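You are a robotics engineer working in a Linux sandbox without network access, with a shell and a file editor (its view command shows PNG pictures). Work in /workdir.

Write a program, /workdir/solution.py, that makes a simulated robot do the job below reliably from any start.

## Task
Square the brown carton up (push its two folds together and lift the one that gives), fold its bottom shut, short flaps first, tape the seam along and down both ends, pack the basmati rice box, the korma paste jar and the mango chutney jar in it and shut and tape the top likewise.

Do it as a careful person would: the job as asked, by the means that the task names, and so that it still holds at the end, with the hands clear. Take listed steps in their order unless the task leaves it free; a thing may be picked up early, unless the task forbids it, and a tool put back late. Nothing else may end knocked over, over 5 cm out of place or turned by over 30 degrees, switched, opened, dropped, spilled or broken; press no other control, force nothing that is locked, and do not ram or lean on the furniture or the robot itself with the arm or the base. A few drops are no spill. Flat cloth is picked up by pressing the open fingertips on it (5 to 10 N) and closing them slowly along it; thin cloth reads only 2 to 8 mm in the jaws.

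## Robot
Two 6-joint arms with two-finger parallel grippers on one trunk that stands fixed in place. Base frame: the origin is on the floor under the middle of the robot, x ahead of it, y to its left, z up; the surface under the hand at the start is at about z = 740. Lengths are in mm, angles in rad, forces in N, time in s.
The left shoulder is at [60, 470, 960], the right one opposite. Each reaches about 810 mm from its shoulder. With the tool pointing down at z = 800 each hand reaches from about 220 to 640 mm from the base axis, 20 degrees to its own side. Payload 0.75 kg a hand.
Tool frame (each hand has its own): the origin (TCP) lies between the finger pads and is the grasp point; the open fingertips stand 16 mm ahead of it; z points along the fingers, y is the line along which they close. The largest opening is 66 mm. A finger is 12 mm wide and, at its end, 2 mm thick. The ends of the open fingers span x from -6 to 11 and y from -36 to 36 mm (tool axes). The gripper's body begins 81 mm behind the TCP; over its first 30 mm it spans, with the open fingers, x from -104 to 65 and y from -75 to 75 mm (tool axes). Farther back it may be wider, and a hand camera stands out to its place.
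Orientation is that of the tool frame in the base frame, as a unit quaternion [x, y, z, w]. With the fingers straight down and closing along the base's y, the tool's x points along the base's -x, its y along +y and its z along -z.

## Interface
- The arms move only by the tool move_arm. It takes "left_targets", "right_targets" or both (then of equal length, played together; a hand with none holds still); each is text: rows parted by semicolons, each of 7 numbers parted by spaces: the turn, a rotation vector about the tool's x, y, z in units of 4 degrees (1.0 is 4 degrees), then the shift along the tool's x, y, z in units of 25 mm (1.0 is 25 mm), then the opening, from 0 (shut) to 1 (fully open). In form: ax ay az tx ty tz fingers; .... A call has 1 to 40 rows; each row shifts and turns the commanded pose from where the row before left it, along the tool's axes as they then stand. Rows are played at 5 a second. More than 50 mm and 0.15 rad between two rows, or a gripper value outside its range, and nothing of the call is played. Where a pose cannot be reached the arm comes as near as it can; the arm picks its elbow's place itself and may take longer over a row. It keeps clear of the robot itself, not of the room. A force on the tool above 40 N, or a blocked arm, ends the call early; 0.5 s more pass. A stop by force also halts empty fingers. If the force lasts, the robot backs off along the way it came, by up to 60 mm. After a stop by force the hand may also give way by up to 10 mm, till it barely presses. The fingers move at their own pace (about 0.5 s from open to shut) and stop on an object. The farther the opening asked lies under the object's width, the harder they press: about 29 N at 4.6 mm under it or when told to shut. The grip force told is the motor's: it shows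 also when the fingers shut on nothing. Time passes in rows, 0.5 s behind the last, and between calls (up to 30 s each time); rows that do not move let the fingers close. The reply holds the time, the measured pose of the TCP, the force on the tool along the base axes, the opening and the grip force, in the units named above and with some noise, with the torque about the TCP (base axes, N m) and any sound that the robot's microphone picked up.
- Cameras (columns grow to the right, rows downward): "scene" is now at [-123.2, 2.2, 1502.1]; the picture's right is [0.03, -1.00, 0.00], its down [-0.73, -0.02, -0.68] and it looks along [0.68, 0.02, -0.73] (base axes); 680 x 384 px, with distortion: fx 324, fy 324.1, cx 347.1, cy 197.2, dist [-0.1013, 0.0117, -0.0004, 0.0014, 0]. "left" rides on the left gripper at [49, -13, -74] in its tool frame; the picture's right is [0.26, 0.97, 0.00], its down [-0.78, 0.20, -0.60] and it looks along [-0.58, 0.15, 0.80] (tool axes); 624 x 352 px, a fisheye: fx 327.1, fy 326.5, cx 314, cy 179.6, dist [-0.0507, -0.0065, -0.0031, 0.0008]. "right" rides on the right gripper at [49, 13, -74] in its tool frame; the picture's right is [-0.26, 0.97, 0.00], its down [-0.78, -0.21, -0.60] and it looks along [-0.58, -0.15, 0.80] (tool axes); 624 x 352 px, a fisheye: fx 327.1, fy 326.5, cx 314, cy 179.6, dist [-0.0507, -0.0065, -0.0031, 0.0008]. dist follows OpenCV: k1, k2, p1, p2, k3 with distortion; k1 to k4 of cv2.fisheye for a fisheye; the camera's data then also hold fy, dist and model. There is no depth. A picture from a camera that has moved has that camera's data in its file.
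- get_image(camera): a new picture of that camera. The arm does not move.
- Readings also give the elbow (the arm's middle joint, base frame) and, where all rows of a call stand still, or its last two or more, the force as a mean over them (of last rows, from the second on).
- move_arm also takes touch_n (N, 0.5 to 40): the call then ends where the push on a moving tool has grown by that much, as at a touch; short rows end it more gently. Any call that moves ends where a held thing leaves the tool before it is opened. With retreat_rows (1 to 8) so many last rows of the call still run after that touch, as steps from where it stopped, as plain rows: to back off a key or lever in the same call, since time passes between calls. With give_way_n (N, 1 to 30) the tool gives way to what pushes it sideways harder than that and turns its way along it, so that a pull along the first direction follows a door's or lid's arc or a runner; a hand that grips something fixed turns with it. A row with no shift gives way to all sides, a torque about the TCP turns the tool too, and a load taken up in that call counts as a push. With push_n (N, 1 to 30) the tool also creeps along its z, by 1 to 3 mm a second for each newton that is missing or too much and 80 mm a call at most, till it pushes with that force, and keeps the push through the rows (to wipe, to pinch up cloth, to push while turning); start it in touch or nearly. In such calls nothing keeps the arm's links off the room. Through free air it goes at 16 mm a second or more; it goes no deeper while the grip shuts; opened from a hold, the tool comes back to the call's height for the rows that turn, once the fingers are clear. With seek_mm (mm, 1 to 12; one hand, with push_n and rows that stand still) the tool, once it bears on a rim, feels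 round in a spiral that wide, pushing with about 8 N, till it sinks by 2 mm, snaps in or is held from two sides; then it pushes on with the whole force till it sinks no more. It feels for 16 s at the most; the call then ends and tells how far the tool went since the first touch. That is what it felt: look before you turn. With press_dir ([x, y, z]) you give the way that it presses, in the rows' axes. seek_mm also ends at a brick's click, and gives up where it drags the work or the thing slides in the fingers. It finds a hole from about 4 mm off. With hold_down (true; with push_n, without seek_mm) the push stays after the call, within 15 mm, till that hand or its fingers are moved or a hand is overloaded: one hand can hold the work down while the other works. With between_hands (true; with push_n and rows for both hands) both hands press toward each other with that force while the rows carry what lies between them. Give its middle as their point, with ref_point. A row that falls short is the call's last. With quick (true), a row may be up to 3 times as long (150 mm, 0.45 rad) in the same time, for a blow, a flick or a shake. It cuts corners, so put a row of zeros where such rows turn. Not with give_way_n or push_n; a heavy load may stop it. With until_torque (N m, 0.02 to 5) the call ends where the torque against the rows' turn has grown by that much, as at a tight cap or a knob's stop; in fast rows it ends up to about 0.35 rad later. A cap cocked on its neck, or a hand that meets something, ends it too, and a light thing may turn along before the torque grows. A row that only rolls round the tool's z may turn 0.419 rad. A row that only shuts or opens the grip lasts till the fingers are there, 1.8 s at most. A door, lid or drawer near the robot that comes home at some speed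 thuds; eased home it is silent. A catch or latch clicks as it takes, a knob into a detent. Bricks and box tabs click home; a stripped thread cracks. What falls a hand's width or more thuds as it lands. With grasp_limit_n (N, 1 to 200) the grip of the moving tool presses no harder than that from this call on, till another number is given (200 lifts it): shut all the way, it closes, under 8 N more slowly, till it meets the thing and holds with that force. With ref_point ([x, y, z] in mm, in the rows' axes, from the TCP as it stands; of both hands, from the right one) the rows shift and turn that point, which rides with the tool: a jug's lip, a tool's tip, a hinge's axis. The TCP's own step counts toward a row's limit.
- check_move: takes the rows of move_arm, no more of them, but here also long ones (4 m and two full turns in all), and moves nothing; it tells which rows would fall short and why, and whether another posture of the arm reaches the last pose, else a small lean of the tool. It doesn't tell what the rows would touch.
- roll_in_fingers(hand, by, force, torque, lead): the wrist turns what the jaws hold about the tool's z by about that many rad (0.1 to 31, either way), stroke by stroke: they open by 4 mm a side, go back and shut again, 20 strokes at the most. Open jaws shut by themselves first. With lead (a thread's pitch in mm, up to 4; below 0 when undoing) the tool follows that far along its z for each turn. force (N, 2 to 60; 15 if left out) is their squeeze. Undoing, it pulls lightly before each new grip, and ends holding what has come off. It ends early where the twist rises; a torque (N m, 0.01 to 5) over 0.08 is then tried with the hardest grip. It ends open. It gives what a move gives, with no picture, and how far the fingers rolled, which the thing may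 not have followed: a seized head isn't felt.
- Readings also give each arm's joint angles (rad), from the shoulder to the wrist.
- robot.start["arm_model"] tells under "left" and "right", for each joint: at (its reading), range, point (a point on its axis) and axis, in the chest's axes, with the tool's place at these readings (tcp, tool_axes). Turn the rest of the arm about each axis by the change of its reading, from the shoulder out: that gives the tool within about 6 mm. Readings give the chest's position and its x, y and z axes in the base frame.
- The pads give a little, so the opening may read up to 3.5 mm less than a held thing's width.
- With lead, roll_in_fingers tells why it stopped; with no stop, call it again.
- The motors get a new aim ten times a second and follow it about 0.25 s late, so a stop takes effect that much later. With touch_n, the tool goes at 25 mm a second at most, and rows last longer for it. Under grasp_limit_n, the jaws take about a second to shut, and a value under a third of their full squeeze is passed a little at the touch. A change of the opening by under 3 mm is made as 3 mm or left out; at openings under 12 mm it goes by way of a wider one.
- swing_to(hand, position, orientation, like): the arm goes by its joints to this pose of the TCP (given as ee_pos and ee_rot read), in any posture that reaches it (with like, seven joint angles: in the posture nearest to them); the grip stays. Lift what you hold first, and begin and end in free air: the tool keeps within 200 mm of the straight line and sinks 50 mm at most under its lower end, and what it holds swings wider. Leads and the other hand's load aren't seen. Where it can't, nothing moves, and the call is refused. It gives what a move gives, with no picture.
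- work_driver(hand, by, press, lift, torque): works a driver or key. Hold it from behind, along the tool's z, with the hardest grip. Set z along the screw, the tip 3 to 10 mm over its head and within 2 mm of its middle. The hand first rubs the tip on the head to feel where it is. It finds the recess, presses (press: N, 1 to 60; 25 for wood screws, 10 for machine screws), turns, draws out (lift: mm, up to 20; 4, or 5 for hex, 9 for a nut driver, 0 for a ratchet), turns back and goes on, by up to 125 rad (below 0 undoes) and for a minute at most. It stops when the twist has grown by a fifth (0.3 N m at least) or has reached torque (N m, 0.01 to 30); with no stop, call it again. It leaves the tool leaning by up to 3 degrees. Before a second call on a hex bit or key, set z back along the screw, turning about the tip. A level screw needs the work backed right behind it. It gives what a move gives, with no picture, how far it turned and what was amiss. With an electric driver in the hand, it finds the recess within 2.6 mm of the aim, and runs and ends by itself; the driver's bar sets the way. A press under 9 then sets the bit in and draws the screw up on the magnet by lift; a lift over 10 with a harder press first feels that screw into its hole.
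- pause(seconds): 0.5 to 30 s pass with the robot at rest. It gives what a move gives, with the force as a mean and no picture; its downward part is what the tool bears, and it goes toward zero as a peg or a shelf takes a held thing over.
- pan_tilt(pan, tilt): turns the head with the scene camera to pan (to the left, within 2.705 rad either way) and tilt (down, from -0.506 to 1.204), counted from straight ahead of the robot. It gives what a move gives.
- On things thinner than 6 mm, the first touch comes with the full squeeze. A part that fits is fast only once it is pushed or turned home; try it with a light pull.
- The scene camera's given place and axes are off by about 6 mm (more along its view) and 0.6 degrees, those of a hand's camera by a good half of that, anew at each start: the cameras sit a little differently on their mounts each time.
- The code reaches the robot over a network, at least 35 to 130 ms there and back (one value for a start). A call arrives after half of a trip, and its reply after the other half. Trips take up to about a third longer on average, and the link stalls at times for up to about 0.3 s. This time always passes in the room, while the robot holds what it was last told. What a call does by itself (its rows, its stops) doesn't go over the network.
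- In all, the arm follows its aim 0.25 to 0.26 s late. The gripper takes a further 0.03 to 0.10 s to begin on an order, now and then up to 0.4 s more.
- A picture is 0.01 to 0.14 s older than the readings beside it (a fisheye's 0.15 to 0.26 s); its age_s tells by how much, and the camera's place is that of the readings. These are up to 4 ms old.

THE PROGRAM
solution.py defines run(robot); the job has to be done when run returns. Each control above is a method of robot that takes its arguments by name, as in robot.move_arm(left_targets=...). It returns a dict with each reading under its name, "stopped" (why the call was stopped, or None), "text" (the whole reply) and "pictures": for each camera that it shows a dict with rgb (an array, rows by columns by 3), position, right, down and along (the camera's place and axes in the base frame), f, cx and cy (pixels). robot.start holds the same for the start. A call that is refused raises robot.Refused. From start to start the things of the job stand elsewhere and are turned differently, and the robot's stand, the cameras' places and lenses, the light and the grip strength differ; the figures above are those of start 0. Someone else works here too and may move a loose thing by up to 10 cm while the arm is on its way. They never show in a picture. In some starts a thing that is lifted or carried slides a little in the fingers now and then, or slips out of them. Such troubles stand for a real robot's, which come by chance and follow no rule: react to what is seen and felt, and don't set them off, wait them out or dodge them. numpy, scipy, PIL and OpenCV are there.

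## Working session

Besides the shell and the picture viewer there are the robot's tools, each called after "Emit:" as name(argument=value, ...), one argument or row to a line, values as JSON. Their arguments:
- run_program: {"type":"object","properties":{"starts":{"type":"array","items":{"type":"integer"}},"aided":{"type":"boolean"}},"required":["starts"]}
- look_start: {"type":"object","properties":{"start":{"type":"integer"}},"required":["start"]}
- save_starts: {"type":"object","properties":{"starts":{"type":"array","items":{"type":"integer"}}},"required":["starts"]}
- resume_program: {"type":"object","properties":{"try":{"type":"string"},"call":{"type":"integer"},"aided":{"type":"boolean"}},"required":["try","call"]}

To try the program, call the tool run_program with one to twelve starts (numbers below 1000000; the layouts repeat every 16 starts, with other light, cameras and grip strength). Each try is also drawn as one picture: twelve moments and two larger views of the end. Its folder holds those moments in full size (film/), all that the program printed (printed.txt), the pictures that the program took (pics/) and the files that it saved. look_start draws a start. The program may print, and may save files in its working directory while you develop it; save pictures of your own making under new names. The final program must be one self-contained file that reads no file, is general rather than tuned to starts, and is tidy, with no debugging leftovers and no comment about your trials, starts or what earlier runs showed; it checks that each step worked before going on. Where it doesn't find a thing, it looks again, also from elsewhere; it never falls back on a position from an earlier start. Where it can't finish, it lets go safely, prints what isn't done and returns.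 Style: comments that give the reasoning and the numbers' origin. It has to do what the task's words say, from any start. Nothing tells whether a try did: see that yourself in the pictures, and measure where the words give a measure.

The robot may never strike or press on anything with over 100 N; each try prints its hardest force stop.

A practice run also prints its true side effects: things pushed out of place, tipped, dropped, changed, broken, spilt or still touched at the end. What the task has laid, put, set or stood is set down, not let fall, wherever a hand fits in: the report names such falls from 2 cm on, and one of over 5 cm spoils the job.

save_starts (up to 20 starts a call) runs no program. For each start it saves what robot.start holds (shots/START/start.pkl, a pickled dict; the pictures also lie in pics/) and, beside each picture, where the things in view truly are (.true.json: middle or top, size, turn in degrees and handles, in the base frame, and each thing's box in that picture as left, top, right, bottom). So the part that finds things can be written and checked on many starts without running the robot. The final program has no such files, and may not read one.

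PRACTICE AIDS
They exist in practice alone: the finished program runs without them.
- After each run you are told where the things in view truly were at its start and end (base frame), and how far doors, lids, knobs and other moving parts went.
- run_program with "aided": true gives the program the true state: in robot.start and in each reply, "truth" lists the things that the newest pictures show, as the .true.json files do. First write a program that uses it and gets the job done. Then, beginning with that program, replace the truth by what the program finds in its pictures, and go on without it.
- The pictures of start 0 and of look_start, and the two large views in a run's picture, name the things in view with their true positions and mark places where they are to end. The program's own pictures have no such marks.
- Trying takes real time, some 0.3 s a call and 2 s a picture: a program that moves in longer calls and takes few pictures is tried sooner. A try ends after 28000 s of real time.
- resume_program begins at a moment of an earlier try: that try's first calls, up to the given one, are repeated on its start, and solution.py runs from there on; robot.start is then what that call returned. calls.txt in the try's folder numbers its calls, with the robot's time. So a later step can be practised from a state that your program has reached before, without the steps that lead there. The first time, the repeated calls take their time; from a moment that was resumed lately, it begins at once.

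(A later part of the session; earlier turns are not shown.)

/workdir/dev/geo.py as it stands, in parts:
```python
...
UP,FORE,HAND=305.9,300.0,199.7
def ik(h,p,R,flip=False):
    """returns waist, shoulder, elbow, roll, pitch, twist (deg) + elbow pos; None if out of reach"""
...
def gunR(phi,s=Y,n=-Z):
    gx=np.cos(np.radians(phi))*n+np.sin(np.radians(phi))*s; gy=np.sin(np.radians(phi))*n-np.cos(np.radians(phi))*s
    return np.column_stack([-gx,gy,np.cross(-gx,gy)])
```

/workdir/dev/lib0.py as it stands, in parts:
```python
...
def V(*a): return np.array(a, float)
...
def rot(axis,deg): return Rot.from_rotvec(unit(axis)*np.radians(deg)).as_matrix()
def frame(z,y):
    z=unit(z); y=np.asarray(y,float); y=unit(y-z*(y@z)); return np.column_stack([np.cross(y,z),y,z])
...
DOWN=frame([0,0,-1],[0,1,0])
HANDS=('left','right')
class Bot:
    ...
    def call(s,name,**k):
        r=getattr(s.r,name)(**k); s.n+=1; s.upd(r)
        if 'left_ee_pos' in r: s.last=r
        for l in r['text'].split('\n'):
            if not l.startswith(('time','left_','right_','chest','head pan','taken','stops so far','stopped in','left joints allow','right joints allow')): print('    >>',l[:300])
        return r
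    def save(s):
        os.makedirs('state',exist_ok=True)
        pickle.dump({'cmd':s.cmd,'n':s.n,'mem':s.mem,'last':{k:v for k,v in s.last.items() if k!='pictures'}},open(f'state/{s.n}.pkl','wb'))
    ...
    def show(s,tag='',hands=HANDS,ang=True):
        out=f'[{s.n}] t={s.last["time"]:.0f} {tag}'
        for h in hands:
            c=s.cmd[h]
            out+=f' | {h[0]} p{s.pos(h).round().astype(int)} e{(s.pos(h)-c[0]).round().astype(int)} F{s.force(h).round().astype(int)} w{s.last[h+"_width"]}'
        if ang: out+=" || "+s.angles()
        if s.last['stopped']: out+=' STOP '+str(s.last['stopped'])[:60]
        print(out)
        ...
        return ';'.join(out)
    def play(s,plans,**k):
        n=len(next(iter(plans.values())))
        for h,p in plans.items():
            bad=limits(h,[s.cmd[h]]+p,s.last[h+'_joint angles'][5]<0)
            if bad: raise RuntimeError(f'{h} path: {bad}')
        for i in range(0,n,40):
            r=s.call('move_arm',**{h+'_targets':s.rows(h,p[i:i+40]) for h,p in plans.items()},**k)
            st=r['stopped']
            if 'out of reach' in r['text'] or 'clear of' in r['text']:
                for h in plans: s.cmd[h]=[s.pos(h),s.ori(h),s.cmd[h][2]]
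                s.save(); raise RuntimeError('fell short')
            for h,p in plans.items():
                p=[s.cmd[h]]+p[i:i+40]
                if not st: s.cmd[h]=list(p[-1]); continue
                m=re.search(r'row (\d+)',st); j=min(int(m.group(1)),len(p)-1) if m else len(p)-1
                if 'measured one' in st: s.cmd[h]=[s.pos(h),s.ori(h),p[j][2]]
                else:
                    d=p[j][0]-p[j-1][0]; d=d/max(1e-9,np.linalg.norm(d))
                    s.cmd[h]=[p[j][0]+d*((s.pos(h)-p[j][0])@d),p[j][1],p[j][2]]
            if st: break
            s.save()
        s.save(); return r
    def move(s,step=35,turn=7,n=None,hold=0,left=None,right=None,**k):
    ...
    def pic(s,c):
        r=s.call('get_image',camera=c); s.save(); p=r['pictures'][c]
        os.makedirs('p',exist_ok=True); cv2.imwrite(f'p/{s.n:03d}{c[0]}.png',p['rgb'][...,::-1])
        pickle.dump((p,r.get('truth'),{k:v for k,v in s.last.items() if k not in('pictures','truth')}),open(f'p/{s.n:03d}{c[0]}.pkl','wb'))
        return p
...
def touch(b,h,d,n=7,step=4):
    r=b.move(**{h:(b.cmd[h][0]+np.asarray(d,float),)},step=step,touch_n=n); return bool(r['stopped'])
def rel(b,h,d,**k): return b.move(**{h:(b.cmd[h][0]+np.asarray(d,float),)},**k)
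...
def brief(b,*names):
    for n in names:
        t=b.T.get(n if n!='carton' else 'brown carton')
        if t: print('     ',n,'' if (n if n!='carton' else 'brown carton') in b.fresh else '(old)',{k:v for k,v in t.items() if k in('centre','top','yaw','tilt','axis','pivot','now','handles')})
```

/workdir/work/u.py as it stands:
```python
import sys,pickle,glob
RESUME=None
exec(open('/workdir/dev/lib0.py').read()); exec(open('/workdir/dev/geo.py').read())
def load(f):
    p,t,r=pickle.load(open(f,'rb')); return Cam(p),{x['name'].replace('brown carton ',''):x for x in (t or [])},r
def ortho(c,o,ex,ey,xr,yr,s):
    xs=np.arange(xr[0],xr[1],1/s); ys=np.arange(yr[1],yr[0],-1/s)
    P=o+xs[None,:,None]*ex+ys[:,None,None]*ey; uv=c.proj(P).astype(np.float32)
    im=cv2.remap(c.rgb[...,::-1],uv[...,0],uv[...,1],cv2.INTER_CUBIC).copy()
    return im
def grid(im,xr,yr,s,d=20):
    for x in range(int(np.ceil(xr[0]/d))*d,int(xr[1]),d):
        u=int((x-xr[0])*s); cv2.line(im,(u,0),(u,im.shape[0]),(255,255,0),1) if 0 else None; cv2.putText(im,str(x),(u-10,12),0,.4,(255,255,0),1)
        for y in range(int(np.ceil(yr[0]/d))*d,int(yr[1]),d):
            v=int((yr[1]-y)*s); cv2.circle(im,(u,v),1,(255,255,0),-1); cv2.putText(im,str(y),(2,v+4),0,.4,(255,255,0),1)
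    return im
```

View /workdir/work/m.png

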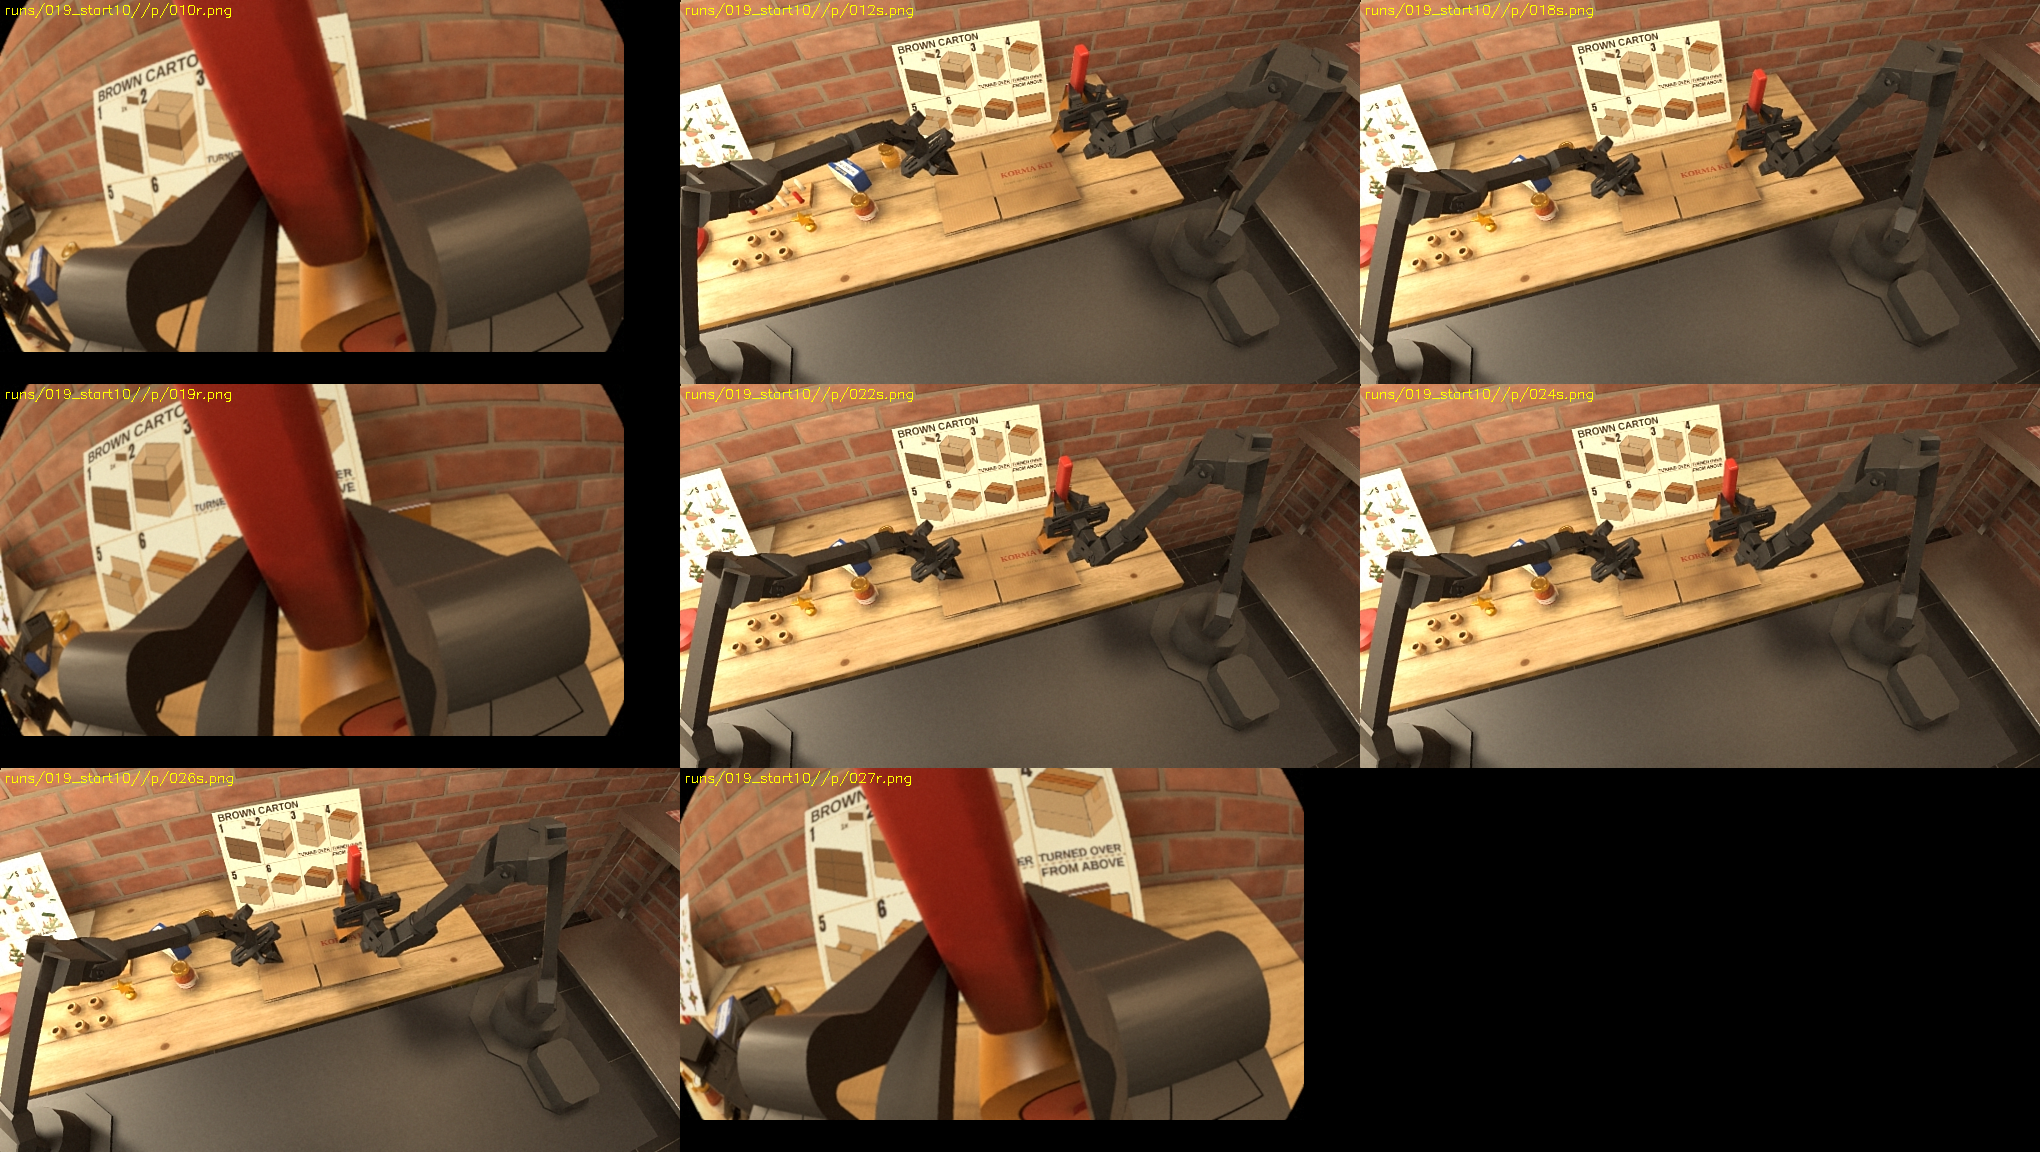

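```bash
cd /workdir; cat > dev/e.py <<'E'
def run(robot):
    b=Bot(robot); T=b.T; 
    rel(b,'left',[0,0,80]); b.move(left=([330,-20,860],frame([0.3,-1,-0.25],[1,0.3,0]),1),hold=1); b.show(); b.pic('left')
    rel(b,'right',[0,20,40],step=10,hold=1); b.show(); b.pic('left'); brief(b,'red tape gun','inside')
    rel(b,'right',[0,0,60],step=10,hold=1); b.show(); b.pic('left'); b.pic('scene'); brief(b,'red tape gun','inside')
E
./mk dev/e.py 019 27
```

```text
(no output)
```

Emit:
resume_program(
  try="019_start10",
  call=27,
  aided=true,
)

```text
start 10: the program ran to its end; ended at 44 s after 8 calls; force stops 0; side effects: kit gun is still touched; picture: runs/020_start10/film.png
truly, at the start (base frame, mm): brown carton middle [445.0, -55.0, 742.0], turned -90.0 degrees; basmati rice box middle [572.0, 280.0, 773.0], turned 40.0 degrees; brown carton inside top [400.0, -55.0, 818.0], turned -90.0 degrees; korma paste jar middle [610.0, 165.0, 773.0], turned 123.0 degrees; mango chutney jar middle [447.0, 241.0, 773.0], turned -113.0 degrees; brown carton left bottom flap middle [360.0, -20.0, 748.0], turned to 0.0 degrees (shut 90.0, open 0.0); brown carton front bottom flap middle [356.0, -55.0, 742.0], turned to 0.0 degrees (shut 90.0, open 0.0); lid middle [447.0, 241.0, 802.0], turned -113.0 degrees; brown carton left wall middle [445.0, -20.0, 748.0], turned to 2.0 degrees (shut 90.0, open 0.0); brown carton back bottom flap middle [356.0, -205.0, 751.0], turned to 0.0 degrees (shut 90.0, open 0.0); brown carton back wall middle [445.0, -205.0, 751.0], turned to 178.0 degrees (shut 90.0, open 0.0); brown carton left top flap middle [530.0, -20.0, 748.0], turned to 0.0 degrees (shut 90.0, open 0.0); brown carton front top flap middle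 [534.0, -55.0, 742.0], turned to 0.0 degrees (shut 90.0, open 0.0); gold star middle [445.0, 395.0, 777.0], turned -90.0 degrees; brown carton back top flap middle [534.0, -205.0, 751.0], turned to 0.0 degrees (shut 90.0, open 0.0); wooden bead middle [380.0, 456.0, 752.0], turned 90.0 degrees
truly, at the end (base frame, mm): basmati rice box middle [572.0, 280.0, 773.0], turned 40.0 degrees; brown carton inside top [401.0, -55.0, 819.0], turned -90.0 degrees; korma paste jar middle [610.0, 165.0, 773.0], turned 123.0 degrees; mango chutney jar middle [447.0, 241.0, 773.0], turned -113.0 degrees; red tape gun middle [453.0, -216.0, 993.0], turned -27.0 degrees; brown carton left bottom flap middle [361.0, -20.0, 748.0], turned to 0.0 degrees (shut 90.0, open 0.0); brown carton front bottom flap middle [357.0, -55.0, 742.0], turned to -0.0 degrees (shut 90.0, open 0.0); brown carton left wall middle [446.0, -20.0, 748.0], turned to 2.0 degrees (shut 90.0, open 0.0); brown carton back bottom flap middle [356.0, -204.0, 751.0], turned to 0.0 degrees (shut 90.0, open 0.0); brown carton left top flap middle [531.0, -20.0, 748.0], turned to 0.0 degrees (shut 90.0, open 0.0); brown carton front top flap middle [534.0, -55.0, 742.0], turned to -0.0 degrees (shut 90.0, open 0.0); brown carton back wall middle [445.0, -205.0, 751.0], turned to 178.0 degrees (shut 90.0, open 0.0); lid middle [447.0, 241.0, 802.0], turned -113.0 degrees; brown carton back top flap middle [534.0, -205.0, 751.0], turned to 0.0 degrees (shut 90.0, open 0.0); lid middle [610.0, 165.0, 802.0], turned 123.0 degrees; carton leaflet middle [732.0, -130.0, 873.0], turned -90.0 degrees
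truly, parts that move: brown carton left bottom flap turns from 90 (shut) to 0 (open) degrees: 0 at the start, 0 to 0 on the way, 0 at the end; brown carton front bottom flap turns from 90 (shut) to 0 (open) degrees: 0 at the start, 0 to 0 on the way, -0 at the end; brown carton left wall turns from 90 (shut) to 0 (open) degrees: 2 at the start, 2 to 2 on the way, 2 at the end; brown carton back bottom flap turns from 90 (shut) to 0 (open) degrees: 0 at the start, 0 to 0 on the way, 0 at the end; brown carton back wall turns from 90 (shut) to 0 (open) degrees: 178 at the start, 178 to 178 on the way, 178 at the end; brown carton left top flap turns from 90 (shut) to 0 (open) degrees: 0 at the start, 0 to 0 on the way, 0 at the end; brown carton front top flap turns from 90 (shut) to 0 (open) degrees: 0 at the start, 0 to 0 on the way, -0 at the end; brown carton back top flap turns from 90 (shut) to 0 (open) degrees: 0 at the start, 0 to 0 on the way, 0 at the end
```

```bash
cd /workdir; ./last 2 1
```

```text
runs/020_start10/
[29] t=40  | l p[335 -21 873] e[ 5 -1 13] F[ 1 -1  4] w65.9 | r p[ 451 -234  950] e[ 1 -4  4] F[-4 -6  2] w21.6 || lw=2
[31] t=42  | l p[335 -21 873] e[ 5 -1 13] F[ 2 -2  4] w65.9 | r p[ 450 -215  973] e[  0  -5 -13] F[  0  -1 -15] w21.6 || lw=2
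      red tape gun  {'centre': [451.0, -217.0, 932.0], 'yaw': -27.0, 'tilt': 96, 'handles': [[441.0, -195.0, 1024.0]]}
      inside  {'top': [401.0, -55.0, 819.0], 'yaw': -90.0}
[33] t=44  | l p[335 -21 873] e[ 5 -1 13] F[ 2 -1  4] w65.9 | r p[ 451 -213 1033] e[  1  -3 -14] F[  0   0 -14] w21.6 || lw=2
      red tape gun  {'centre': [453.0, -216.0, 993.0], 'yaw': -27.0, 'tilt': 96, 'handles': [[442.0, -194.0, 1085.0]]}
      inside  {'top': [401.0, -55.0, 819.0], 'yaw': -90.0}
```

View /workdir/work/m.png

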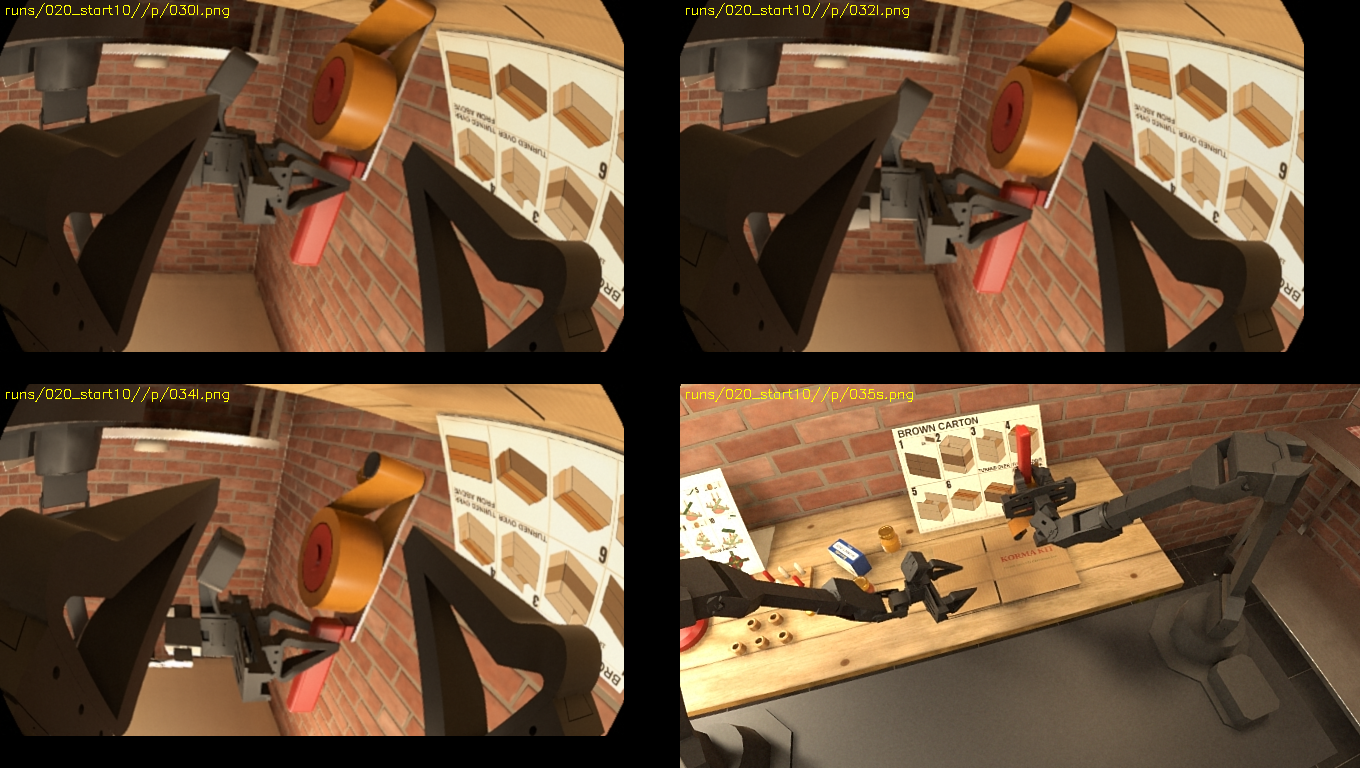

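```bash
cd /workdir; python3 - <<'E'
import cv2,numpy as np
d='runs/020_start10/p/'
def crop(n,x0,y0,w,h,s,fl=True):
    im=cv2.imread(d+n)[y0:y0+h,x0:x0+w]
    im=cv2.resize(im,None,fx=s,fy=s,interpolation=cv2.INTER_CUBIC); return im[::-1,::-1] if fl else im
cv2.imwrite('work/m.png',np.hstack([crop('030l.png',280,0,180,200,3),crop('034l.png',280,40,180,200,3),crop('035s.png',290,100,135,150,4,False)]))
E
grep -h -i "sound\|hear" runs/0{19,20}*/log.txt; cat runs/020_start10/calls.txt | tail -12 | cut -c1-200
```

```text
24 33.4 s get_image
25 34.9 s move_arm
26 35.0 s get_image
27 35.1 s get_image
28 36.3 s move_arm
29 39.7 s move_arm
30 39.7 s get_image
31 41.5 s move_arm
32 41.6 s get_image
33 43.6 s move_arm
34 43.6 s get_image
35 43.7 s get_image
```

View /workdir/work/m.png

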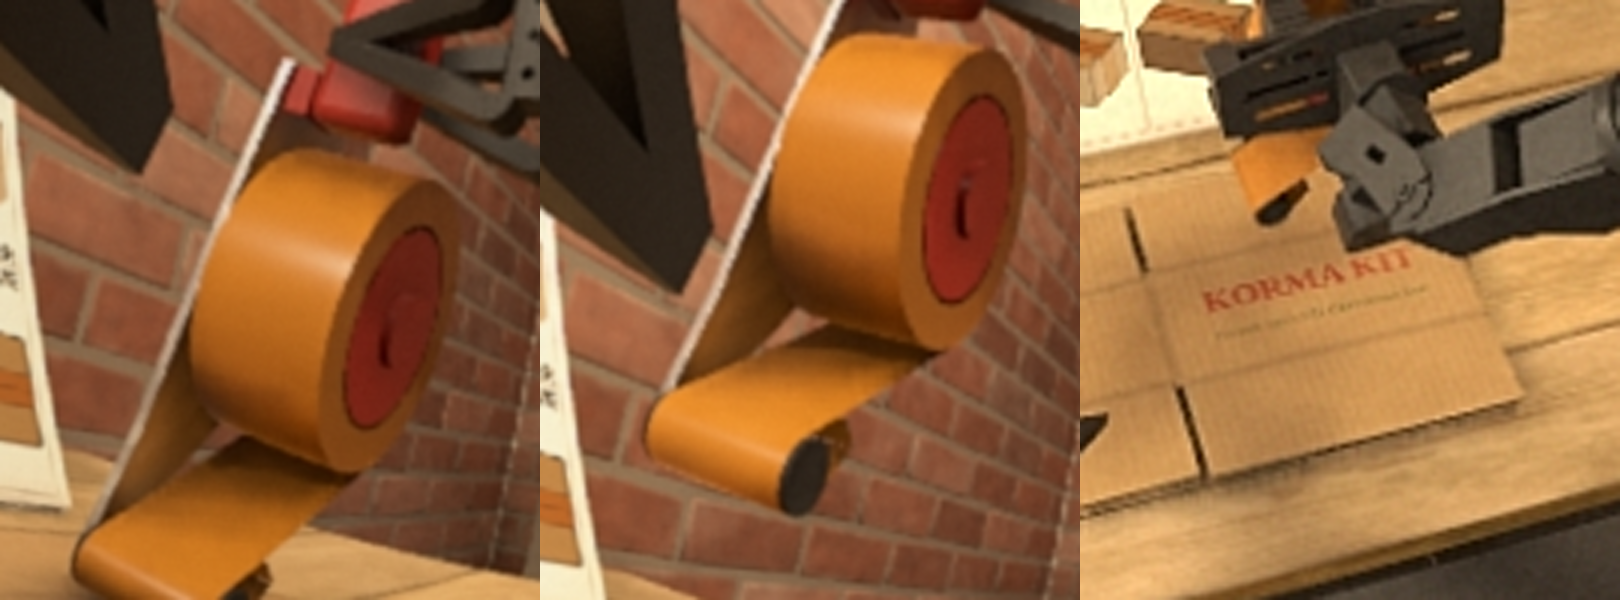

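```bash
cd /workdir; cat > dev/e.py <<'E'
def run(robot):
    b=Bot(robot); T=b.T; 
    b.move(left=([330,60,960],rot(X,-35)@DOWN,1))
    b.move(left=([330,130,830],frame([0.45,-0.6,-0.35],[-1,-0.6,0])@rot(Z,0),1),turn=6) if 0 else None
    RO=V(-185,-45,0); FIX=rot(Y,7)
    for phi in (0,30,-40):
        R0=gunR(phi,-X); 
        for sg in (1,-1):
            R=R0@rot(Y,7*sg)
            if (R@rot(Y,-7)@Z)@Y>0.999: break
        R=R0@rot(Y,7*FS)
        p=V(450,-20,800)-R0@RO
        b.move(right=(p,R),turn=5,hold=1); b.pic('scene'); brief(b,'red tape gun'); b.show()
        rel(b,'right',[0,0,-10],step=10); touch(b,'right',[0,0,-60],8); rel(b,'right',[0,0,-8],hold=3); b.show('down')
        rel(b,'right',[-60,0,0],step=6,hold=1); b.show('drawn'); brief(b,'red tape gun','inside')
        rel(b,'right',[0,0,70],step=10,hold=1); b.show('up'); b.pic('scene'); brief(b,'red tape gun','inside')
FS=-1
E
./mk dev/e.py 020 35
```

```text
(no output)
```

Emit:
resume_program(
  try="020_start10",
  call=35,
  aided=true,
)

```text
start 10: the program ran to its end; ended at 47 s after 1 calls; force stops 0; side effects: kit gun is still touched; picture: runs/021_start10/film.png
truly, at the start (base frame, mm): brown carton middle [445.0, -55.0, 742.0], turned -90.0 degrees; basmati rice box middle [572.0, 280.0, 773.0], turned 40.0 degrees; brown carton inside top [400.0, -55.0, 818.0], turned -90.0 degrees; korma paste jar middle [610.0, 165.0, 773.0], turned 123.0 degrees; mango chutney jar middle [447.0, 241.0, 773.0], turned -113.0 degrees; brown carton left bottom flap middle [360.0, -20.0, 748.0], turned to 0.0 degrees (shut 90.0, open 0.0); brown carton front bottom flap middle [356.0, -55.0, 742.0], turned to 0.0 degrees (shut 90.0, open 0.0); lid middle [447.0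, 241.0, 802.0], turned -113.0 degrees; brown carton left wall middle [445.0, -20.0, 748.0], turned to 2.0 degrees (shut 90.0, open 0.0); brown carton back bottom flap middle [356.0, -205.0, 751.0], turned to 0.0 degrees (shut 90.0, open 0.0); brown carton back wall middle [445.0, -205.0, 751.0], turned to 178.0 degrees (shut 90.0, open 0.0); brown carton left top flap middle [530.0, -20.0, 748.0], turned to 0.0 degrees (shut 90.0, open 0.0); brown carton front top flap middle [534.0, -55.0, 742.0], turned to 0.0 degrees (shut 90.0, open 0.0); gold star middle [445.0, 395.0, 777.0], turned -90.0 degrees; brown carton back top flap middle [534.0, -205.0, 751.0], turned to 0.0 degrees (shut 90.0, open 0.0); wooden bead middle [380.0, 456.0, 752.0], turned 90.0 degrees
truly, at the end (base frame, mm): brown carton middle [446.0, -55.0, 742.0], turned -90.0 degrees; basmati rice box middle [572.0, 280.0, 773.0], turned 40.0 degrees; brown carton inside top [401.0, -55.0, 819.0], turned -90.0 degrees; korma paste jar middle [610.0, 165.0, 773.0], turned 123.0 degrees; mango chutney jar middle [447.0, 241.0, 773.0], turned -113.0 degrees; red tape gun middle [453.0, -216.0, 993.0], turned -27.0 degrees; brown carton left bottom flap middle [361.0, -20.0, 748.0], turned to 0.0 degrees (shut 90.0, open 0.0); brown carton front bottom flap middle [357.0, -55.0, 742.0], turned to -0.0 degrees (shut 90.0, open 0.0); brown carton left wall middle [446.0, -20.0, 748.0], turned to 2.0 degrees (shut 90.0, open 0.0); lid middle [447.0, 241.0, 802.0], turned -113.0 degrees; brown carton back wall middle [445.0, -205.0, 751.0], turned to 178.0 degrees (shut 90.0, open 0.0); brown carton back top flap middle [534.0, -205.0, 751.0], turned to 0.0 degrees (shut 90.0, open 0.0); brown carton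 back bottom flap middle [356.0, -204.0, 751.0], turned to 0.0 degrees (shut 90.0, open 0.0); brown carton left top flap middle [531.0, -20.0, 748.0], turned to 0.0 degrees (shut 90.0, open 0.0); brown carton front top flap middle [534.0, -55.0, 742.0], turned to -0.0 degrees (shut 90.0, open 0.0); lid middle [610.0, 165.0, 802.0], turned 123.0 degrees
truly, parts that move: brown carton left bottom flap turns from 90 (shut) to 0 (open) degrees: 0 at the start, 0 to 0 on the way, 0 at the end; brown carton front bottom flap turns from 90 (shut) to 0 (open) degrees: 0 at the start, 0 to 0 on the way, -0 at the end; brown carton left wall turns from 90 (shut) to 0 (open) degrees: 2 at the start, 2 to 2 on the way, 2 at the end; brown carton back bottom flap turns from 90 (shut) to 0 (open) degrees: 0 at the start, 0 to 0 on the way, 0 at the end; brown carton back wall turns from 90 (shut) to 0 (open) degrees: 178 at the start, 178 to 178 on the way, 178 at the end; brown carton left top flap turns from 90 (shut) to 0 (open) degrees: 0 at the start, 0 to 0 on the way, 0 at the end; brown carton front top flap turns from 90 (shut) to 0 (open) degrees: 0 at the start, 0 to 0 on the way, -0 at the end; brown carton back top flap turns from 90 (shut) to 0 (open) degrees: 0 at the start, 0 to 0 on the way, 0 at the end
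```

```bash
cd /workdir; ./last 3 0.9
```

```text
runs/021_start10/
Traceback (most recent call last):
  File "solution.py", line 166, in run
    try: _run(robot)
         ~~~~^^^^^^^
  File "solution.py", line 157, in run
    b.move(right=(p,R),turn=5,hold=1); b.pic('scene'); brief(b,'red tape gun'); b.show()
    ~~~~~~^^^^^^^^^^^^^^^^^^^^^^^^^^^
  File "solution.py", line 81, in move
    return s.play(plans,**k)
           ~~~~~~^^^^^^^^^^^
  File "solution.py", line 54, in play
    if bad: raise RuntimeError(f'{h} path: {bad}')
            ^^^^^^^^^^^^^^^^^^^^^^^^^^^^^^^^^^^^^^
RuntimeError: right path: row 8 joints [  40.9   11.6  123.  -175.4   41.9   -4.7]
```

View /workdir/work/m.png

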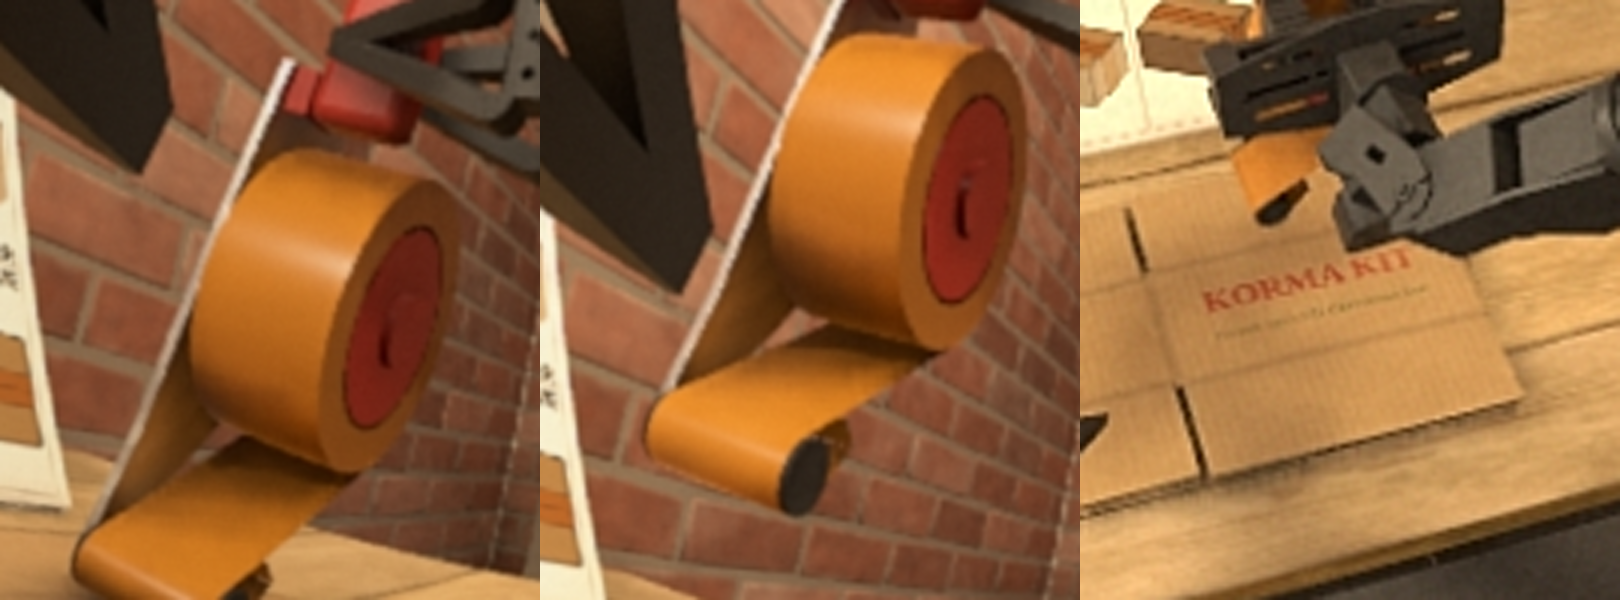

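```bash
cd /workdir; cat >> dev/geo.py <<'E'
def readings(h,q):
    q=np.radians(q); s=-1 if h=='left' else 1
    return [float(x) for x in (s*q[0],q[1],0,q[2],s*q[3],q[4],s*q[5])]
def swing(b,h,p,R,flip):
    q=ik(h,np.asarray(p,float),R,flip)[0]
    b.call('swing_to',hand=h,position=[float(x) for x in p],orientation=[float(x) for x in Rot.from_matrix(R).as_quat()],like=readings(h,q))
    b.cmd[h][:2]=[np.array(p,float),R]; b.save()
E
python3 - <<'E'
exec(open('/workdir/work/u.py').read())
c,t,r=load('runs/020_start10/p/030l.pkl')
for h in HANDS:
    q=ik(h,V(*r[h+'_ee_pos']),Rot.from_quat(r[h+'_ee_rot']).as_matrix(),r[h+'_joint angles'][5]<0)[0]
    print(np.degrees(readings(h,q)),np.degrees(r[h+'_joint angles']))
RO=V(-185,-45,0)
for phi in (0,30,-40):
  for x,z in ((450,830),(450,760),(390,760)):
    R=gunR(phi,-X); print(phi,ik('right',V(x,-20,z)-R@RO,R,True))
E
sed -i 's/^ls \$d/rm -f work\/m.png; ls $d/' last
cat > dev/e.py <<'E'
def run(robot):
    b=Bot(robot); T=b.T; 
    b.move(left=([330,160,960],rot(X,-35)@DOWN,1))
    RO=V(-185,-45,0)
    for i,phi in enumerate((0,30,-40)):
        R0=gunR(phi,-X); R=R0@rot(Y,-7)
        p=V(450,-20,800)-R0@RO
        if i==0: swing(b,'right',p+60*Z,R,True)
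        b.move(right=(p,R),turn=5,hold=1); b.pic('scene'); brief(b,'red tape gun'); b.show()
        rel(b,'right',[0,0,-10],step=10); touch(b,'right',[0,0,-60],8); rel(b,'right',[0,0,-8],hold=3); b.show('down')
        rel(b,'right',[-60,0,0],step=6,hold=1); b.show('drawn'); brief(b,'red tape gun','inside')
        rel(b,'right',[0,0,70],step=10,hold=1); b.show('up'); b.pic('scene'); brief(b,'red tape gun','inside')
E
./mk dev/e.py 020 35
```

```text
[  54.3   33.8    0.   114.2  154.1   46.4 -166.2] [  54.4   33.9    0.   114.2  154.3   46.3 -166.3]
[  51.2   21.1    0.   131.  -124.7   72.3  -21.3] [  51.2   21.2    0.   130.8 -124.6   72.3  -21.3]
0 (array([  29.9,   39.2,   78.4,  -75. ,  -63.8, -121.2]), array([ 264.7, -352.2, 1154.4]))
0 (array([  29.9,   46.7,   79.4,  -71.3,  -66.2, -130.1]), array([ 285. , -340.5, 1121.9]))
0 (array([  33.7,   39.2,   95.1,  -65. ,  -66.6, -139.5]), array([ 256.4, -338.9, 1154.5]))
30 (array([ 25.6,  60.8,  45.9, -82.1, -65.5, -78.4]), array([ 322.4, -344. , 1054. ]))
30 (array([ 25.6,  68.8,  43.8, -79.6, -66.4, -84.7]), array([ 331.7, -339.6, 1012.7]))
30 (array([ 28.5,  56.5,  69.8, -72.2, -67.4, -99.9]), array([ 309. , -334.9, 1075.4]))
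-40 (array([ 39.3,  24.4, 109.4, -60.4, -62.8, 178.9]), array([ 198.1, -356.9, 1208.4]))
-40 (array([ 39.3,  34.4, 109.7, -56.4, -68.2, 169.3]), array([ 229.4, -331.2, 1173.6]))
-40 (array([ 45.5,  29.8, 120.3, -48.5, -69.1, 162. ]), array([ 200.7, -326.6, 1190.6]))
```

Emit:
resume_program(
  try="020_start10",
  call=35,
  aided=true,
)

```text
start 10: the program ran to its end; ended at 47 s after 2 calls; force stops 0; side effects: kit gun is still touched; picture: runs/022_start10/film.png
truly, at the start (base frame, mm): brown carton middle [445.0, -55.0, 742.0], turned -90.0 degrees; basmati rice box middle [572.0, 280.0, 773.0], turned 40.0 degrees; brown carton inside top [400.0, -55.0, 818.0], turned -90.0 degrees; korma paste jar middle [610.0, 165.0, 773.0], turned 123.0 degrees; mango chutney jar middle [447.0, 241.0, 773.0], turned -113.0 degrees; brown carton left bottom flap middle [360.0, -20.0, 748.0], turned to 0.0 degrees (shut 90.0, open 0.0); brown carton front bottom flap middle [356.0, -55.0, 742.0], turned to 0.0 degrees (shut 90.0, open 0.0); lid middle [447.0, 241.0, 802.0], turned -113.0 degrees; brown carton left wall middle [445.0, -20.0, 748.0], turned to 2.0 degrees (shut 90.0, open 0.0); brown carton back bottom flap middle [356.0, -205.0, 751.0], turned to 0.0 degrees (shut 90.0, open 0.0); brown carton back wall middle [445.0, -205.0, 751.0], turned to 178.0 degrees (shut 90.0, open 0.0); brown carton left top flap middle [530.0, -20.0, 748.0], turned to 0.0 degrees (shut 90.0, open 0.0); brown carton front top flap middle [534.0, -55.0, 742.0], turned to 0.0 degrees (shut 90.0, open 0.0); gold star middle [445.0, 395.0, 777.0], turned -90.0 degrees; brown carton back top flap middle [534.0, -205.0, 751.0], turned to 0.0 degrees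 (shut 90.0, open 0.0); wooden bead middle [380.0, 456.0, 752.0], turned 90.0 degrees
truly, at the end (base frame, mm): basmati rice box middle [572.0, 280.0, 773.0], turned 40.0 degrees; brown carton inside top [401.0, -55.0, 819.0], turned -90.0 degrees; korma paste jar middle [610.0, 165.0, 773.0], turned 123.0 degrees; mango chutney jar middle [447.0, 241.0, 773.0], turned -113.0 degrees; red tape gun middle [453.0, -216.0, 993.0], turned -27.0 degrees; lid middle [447.0, 241.0, 802.0], turned -113.0 degrees; brown carton left bottom flap middle [361.0, -20.0, 748.0], turned to 0.0 degrees (shut 90.0, open 0.0); brown carton back wall middle [445.0, -205.0, 751.0], turned to 178.0 degrees (shut 90.0, open 0.0); brown carton back top flap middle [534.0, -205.0, 751.0], turned to 0.0 degrees (shut 90.0, open 0.0); brown carton back bottom flap middle [356.0, -204.0, 751.0], turned to 0.0 degrees (shut 90.0, open 0.0); brown carton left wall middle [446.0, -20.0, 748.0], turned to 2.0 degrees (shut 90.0, open 0.0); brown carton front bottom flap middle [357.0, -55.0, 742.0], turned to -0.0 degrees (shut 90.0, open 0.0); lid middle [610.0, 165.0, 802.0], turned 123.0 degrees; gold star middle [445.0, 395.0, 777.0], turned -90.0 degrees; brown carton front top flap middle [534.0, -55.0, 742.0], turned to -0.0 degrees (shut 90.0, open 0.0); brown carton left top flap middle [531.0, -20.0, 748.0], turned to 0.0 degrees (shut 90.0, open 0.0)
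truly, parts that move: brown carton left bottom flap turns from 90 (shut) to 0 (open) degrees: 0 at the start, 0 to 0 on the way, 0 at the end; brown carton front bottom flap turns from 90 (shut) to 0 (open) degrees: 0 at the start, 0 to 0 on the way, -0 at the end; brown carton left wall turns from 90 (shut) to 0 (open) degrees: 2 at the start, 2 to 2 on the way, 2 at the end; brown carton back bottom flap turns from 90 (shut) to 0 (open) degrees: 0 at the start, 0 to 0 on the way, 0 at the end; brown carton back wall turns from 90 (shut) to 0 (open) degrees: 178 at the start, 178 to 178 on the way, 178 at the end; brown carton left top flap turns from 90 (shut) to 0 (open) degrees: 0 at the start, 0 to 0 on the way, 0 at the end; brown carton front top flap turns from 90 (shut) to 0 (open) degrees: 0 at the start, 0 to 0 on the way, -0 at the end; brown carton back top flap turns from 90 (shut) to 0 (open) degrees: 0 at the start, 0 to 0 on the way, 0 at the end
```

```bash
cd /workdir; ./last 3 0.9
```

```text
runs/022_start10/
Traceback (most recent call last):
  File "solution.py", line 168, in run
    try: _run(robot)
         ~~~~^^^^^^^
  File "solution.py", line 159, in run
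    if i==0: swing(b,'right',p+60*Z,R,True)
             ~~~~~^^^^^^^^^^^^^^^^^^^^^^^^^
  File "solution.py", line 150, in swing
    b.call('swing_to',hand=h,position=[float(x) for x in p],orientation=[float(x) for x in Rot.from_matrix(R).as_quat()],like=readings(h,q))
    ~~~~~~^^^^^^^^^^^^^^^^^^^^^^^^^^^^^^^^^^^^^^^^^^^^^^^^^^^^^^^^^^^^^^^^^^^^^^^^^^^^^^^^^^^^^^^^^^^^^^^^^^^^^^^^^^^^^^^^^^^^^^^^^^^^^^^^^^
  File "solution.py", line 26, in call
    r=getattr(s.r,name)(**k); s.n+=1; s.upd(r)
Refused: it found no way there; nothing moved
```

View /workdir/work/m.png

```text
The path /workdir/work/m.png does not exist. Please provide a valid path.
```

```bash
cd /workdir; cat >> dev/geo.py <<'E'
def fk(h,q):
    az,sh,el,roll,pitch,tw=np.radians(q); S=V(60,470 if h=='left' else -470,960)
    e=V(np.cos(az),np.sin(az),0); side=np.cross(Z,e); a=np.pi/2-sh-np.arctan2(60,300); c=np.pi/2-el-sh
    E=S+UP*(e*np.cos(a)+Z*np.sin(a)); f=e*np.cos(c)+Z*np.sin(c); W=E+FORE*f; up=np.cross(f,side)
    z=f*np.cos(pitch)+(side*np.sin(roll)-up*np.cos(roll))*np.sin(pitch); ax=side*np.cos(roll)+up*np.sin(roll)
    y=ax*np.cos(tw)+np.cross(z,ax)*np.sin(tw)
    return W+HAND*z,np.column_stack([np.cross(y,z),y,z])
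def qnow(b,h):
    j=np.degrees(b.last[h+'_joint angles']); s=-1 if h=='left' else 1
    m=V(s*j[0],j[1],j[3],s*j[4],j[5],s*j[6]); q=ik(h,*b.cmd[h][:2],m[4]<0)[0]
    return m+(q-m+180)%360-180
def jposes(h,qs,g,step=35,turn=7):
    out=[]
    for q0,q1 in zip(qs,qs[1:]):
        n=2
        while True:
            P=[fk(h,q0+(q1-q0)*t) for t in np.linspace(0,1,n+1)]
            if all(np.linalg.norm(a[0]-c[0])<step and np.degrees(Rot.from_matrix(a[1].T@c[1]).magnitude())<turn for a,c in zip(P,P[1:])) and np.abs(q1-q0).max()/n<12: break
            n+=max(1,n//5)
        out+=[(p,R,g) for p,R in P[1:]]
    return out
def jmove(b,h,*qs,pts=(V(0,0,16),),hold=0,floor=800):
    P=jposes(h,[qnow(b,h)]+[np.array(q,float) for q in qs],b.cmd[h][2]); low=min((p+R@x)[2] for p,R,_ in P for x in pts)
    if low<floor: raise RuntimeError(f'jmove too low {low}')
    return b.play({h:P+P[-1:]*hold},check=False)
E
python3 - <<'E'
s=open('/workdir/dev/lib0.py').read()
s=s.replace("def play(s,plans,**k):","def play(s,plans,check=True,**k):").replace("if bad: raise","if bad and check: raise")
open('/workdir/dev/lib0.py','w').write(s)
exec(open('/workdir/work/u.py').read())
for h in HANDS:
  for fl in (0,1):
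    p=V(400,-100,900); R=rot([1,2,3],40)@DOWN; q=ik(h,p,R,fl)
    if q: print(fk(h,q[0])[0],np.abs(fk(h,q[0])[1]-R).max())
RO=V(-185,-45,0); R=gunR(0,-X)
q0=V(51.2,21.2,130.8,-124.6,72.3,-21.3); q1=ik('right',V(450,-20,830)-R@RO,R)[0]; print(q1)
qa=V(35,0,100,-110,70,-21); qb=V(30,10,90,100,65,59)
for p,R,_ in jposes('right',[q0,qa,qb,q1],0)[::3]: print(p,p+R@RO)
E
cat > dev/e.py <<'E'
def run(robot):
    b=Bot(robot); T=b.T; 
    b.move(left=([330,260,960],rot(X,-35)@DOWN,1))
    RO=V(-185,-45,0)
    for i,phi in enumerate((0,30,-40)):
        R0=gunR(phi,-X); R=R0@rot(Y,-7)
        p=V(450,-20,800)-R0@RO
        if i==0: jmove(b,'right',[35,-20,110,-110,70,-21],[30,-10,100,100,65,59],ik('right',p+60*Z,R)[0],pts=[RO])
        b.move(right=(p,R),turn=5,hold=1); b.pic('scene'); brief(b,'red tape gun'); b.show()
        rel(b,'right',[0,0,-10],step=10); touch(b,'right',[0,0,-60],8); rel(b,'right',[0,0,-8],hold=3); b.show('down')
        rel(b,'right',[-60,0,0],step=6,hold=1); b.show('drawn'); brief(b,'red tape gun','inside')
        rel(b,'right',[0,0,70],step=10,hold=1); b.show('up'); b.pic('scene'); brief(b,'red tape gun','inside')
E
./mk dev/e.py 020 35
```

```text
[ 400. -100.  900.] 3.3306690738754696e-16
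[ 400. -100.  900.] 4.440892098500626e-16
[ 29.9  39.2  78.4 105.   63.8  58.8]
[ 463.7 -237.5  973.5] [ 470.4 -176.   793.5]
[ 495.7 -257.9 1047.7] [ 531.  -164.9  885.3]
[ 515.9 -290.4 1126.1] [ 580.3 -173.3  990.5]
[ 521.6 -333.  1206.2] [ 613.  -200.1 1105. ]
[ 518.8 -371.8 1241.3] [ 624.3 -226.4 1178.1]
[ 519.  -381.5 1185.8] [ 627.2 -226.6 1162.3]
[ 510.2 -377.6 1131.3] [ 630.  -230.6 1147.1]
[ 493.7 -360.3 1082.5] [ 631.6 -237.7 1129.3]
[ 471.9 -331.1 1043.4] [ 630.1 -245.9 1106.4]
[ 447.3 -292.4 1017.4] [ 623.3 -251.9 1077.8]
[ 422.9 -247.7 1006.5] [ 609.3 -251.7 1044.8]
[ 401.3 -200.9 1011.5] [ 587.2 -242.  1011.2]
[ 385.  -156.1 1031.7] [ 557.2 -220.5  982.1]
[ 375.9 -117.5 1065.1] [ 521.1 -187.2  963.6]
[ 375.2  -88.3 1108.6] [ 482.  -144.5  961.3]
[ 383.3  -71.3 1158.1] [444.2 -97.1 979.6]
[ 399.7  -68.  1209.2] [ 412.   -51.8 1019.9]
[ 448.3  -42.8 1133.6] [435.9 -33.6 943.8]
[ 485.5  -24.4 1046.3] [448.5 -22.1 859.5]
```

Emit:
resume_program(
  try="020_start10",
  call=35,
  aided=true,
)

```text
start 10: the program ran to its end; ended at 74 s after 14 calls; force stops 0; side effects: kit gun is still touched; picture: runs/023_start10/film.png
truly, at the start (base frame, mm): brown carton middle [445.0, -55.0, 742.0], turned -90.0 degrees; basmati rice box middle [572.0, 280.0, 773.0], turned 40.0 degrees; brown carton inside top [400.0, -55.0, 818.0], turned -90.0 degrees; korma paste jar middle [610.0, 165.0, 773.0], turned 123.0 degrees; mango chutney jar middle [447.0, 241.0, 773.0], turned -113.0 degrees; brown carton left bottom flap middle [360.0, -20.0, 748.0], turned to 0.0 degrees (shut 90.0, open 0.0); brown carton front bottom flap middle [356.0, -55.0, 742.0], turned to 0.0 degrees (shut 90.0, open 0.0); lid middle [447.0, 241.0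, 802.0], turned -113.0 degrees; brown carton left wall middle [445.0, -20.0, 748.0], turned to 2.0 degrees (shut 90.0, open 0.0); brown carton back bottom flap middle [356.0, -205.0, 751.0], turned to 0.0 degrees (shut 90.0, open 0.0); brown carton back wall middle [445.0, -205.0, 751.0], turned to 178.0 degrees (shut 90.0, open 0.0); brown carton left top flap middle [530.0, -20.0, 748.0], turned to 0.0 degrees (shut 90.0, open 0.0); brown carton front top flap middle [534.0, -55.0, 742.0], turned to 0.0 degrees (shut 90.0, open 0.0); gold star middle [445.0, 395.0, 777.0], turned -90.0 degrees; brown carton back top flap middle [534.0, -205.0, 751.0], turned to 0.0 degrees (shut 90.0, open 0.0); wooden bead middle [380.0, 456.0, 752.0], turned 90.0 degrees
truly, at the end (base frame, mm): brown carton middle [446.0, -55.0, 742.0], turned -90.0 degrees; basmati rice box middle [572.0, 280.0, 773.0], turned 40.0 degrees; brown carton inside top [401.0, -55.0, 818.0], turned -90.0 degrees; korma paste jar middle [610.0, 165.0, 773.0], turned 123.0 degrees; mango chutney jar middle [447.0, 241.0, 773.0], turned -113.0 degrees; red tape gun middle [567.0, -15.0, 862.0], turned -171.0 degrees; brown carton left top flap middle [531.0, -20.0, 748.0], turned to 0.0 degrees (shut 90.0, open 0.0); brown carton front top flap middle [534.0, -55.0, 742.0], turned to 0.0 degrees (shut 90.0, open 0.0); lid middle [447.0, 241.0, 802.0], turned -113.0 degrees; brown carton left wall middle [446.0, -20.0, 748.0], turned to 2.0 degrees (shut 90.0, open 0.0); lid middle [610.0, 165.0, 802.0], turned 123.0 degrees; carton leaflet middle [732.0, -130.0, 873.0], turned -90.0 degrees; brown carton back top flap middle [534.0, -205.0, 751.0], turned to 0.0 degrees (shut 90.0, open 0.0); gold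 star middle [445.0, 395.0, 777.0], turned -90.0 degrees; brown carton left bottom flap middle [361.0, -20.0, 748.0], turned to 0.1 degrees (shut 90.0, open 0.0); brown carton front bottom flap middle [357.0, -55.0, 742.0], turned to 0.0 degrees (shut 90.0, open 0.0)
truly, parts that move: brown carton left bottom flap turns from 90 (shut) to 0 (open) degrees: 0 at the start, 0 to 0.1 on the way, 0.1 at the end; brown carton front bottom flap turns from 90 (shut) to 0 (open) degrees: 0 at the start, 0 to 0 on the way, 0 at the end; brown carton left wall turns from 90 (shut) to 0 (open) degrees: 2 at the start, 2 to 2 on the way, 2 at the end; brown carton back bottom flap turns from 90 (shut) to 0 (open) degrees: 0 at the start, 0 to 0 on the way, 0 at the end; brown carton back wall turns from 90 (shut) to 0 (open) degrees: 178 at the start, 178 to 178 on the way, 178 at the end; brown carton left top flap turns from 90 (shut) to 0 (open) degrees: 0 at the start, 0 to 0 on the way, 0 at the end; brown carton front top flap turns from 90 (shut) to 0 (open) degrees: 0 at the start, 0 to 0 on the way, 0 at the end; brown carton back top flap turns from 90 (shut) to 0 (open) degrees: 0 at the start, 0 to 0 on the way, 0 at the end
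```

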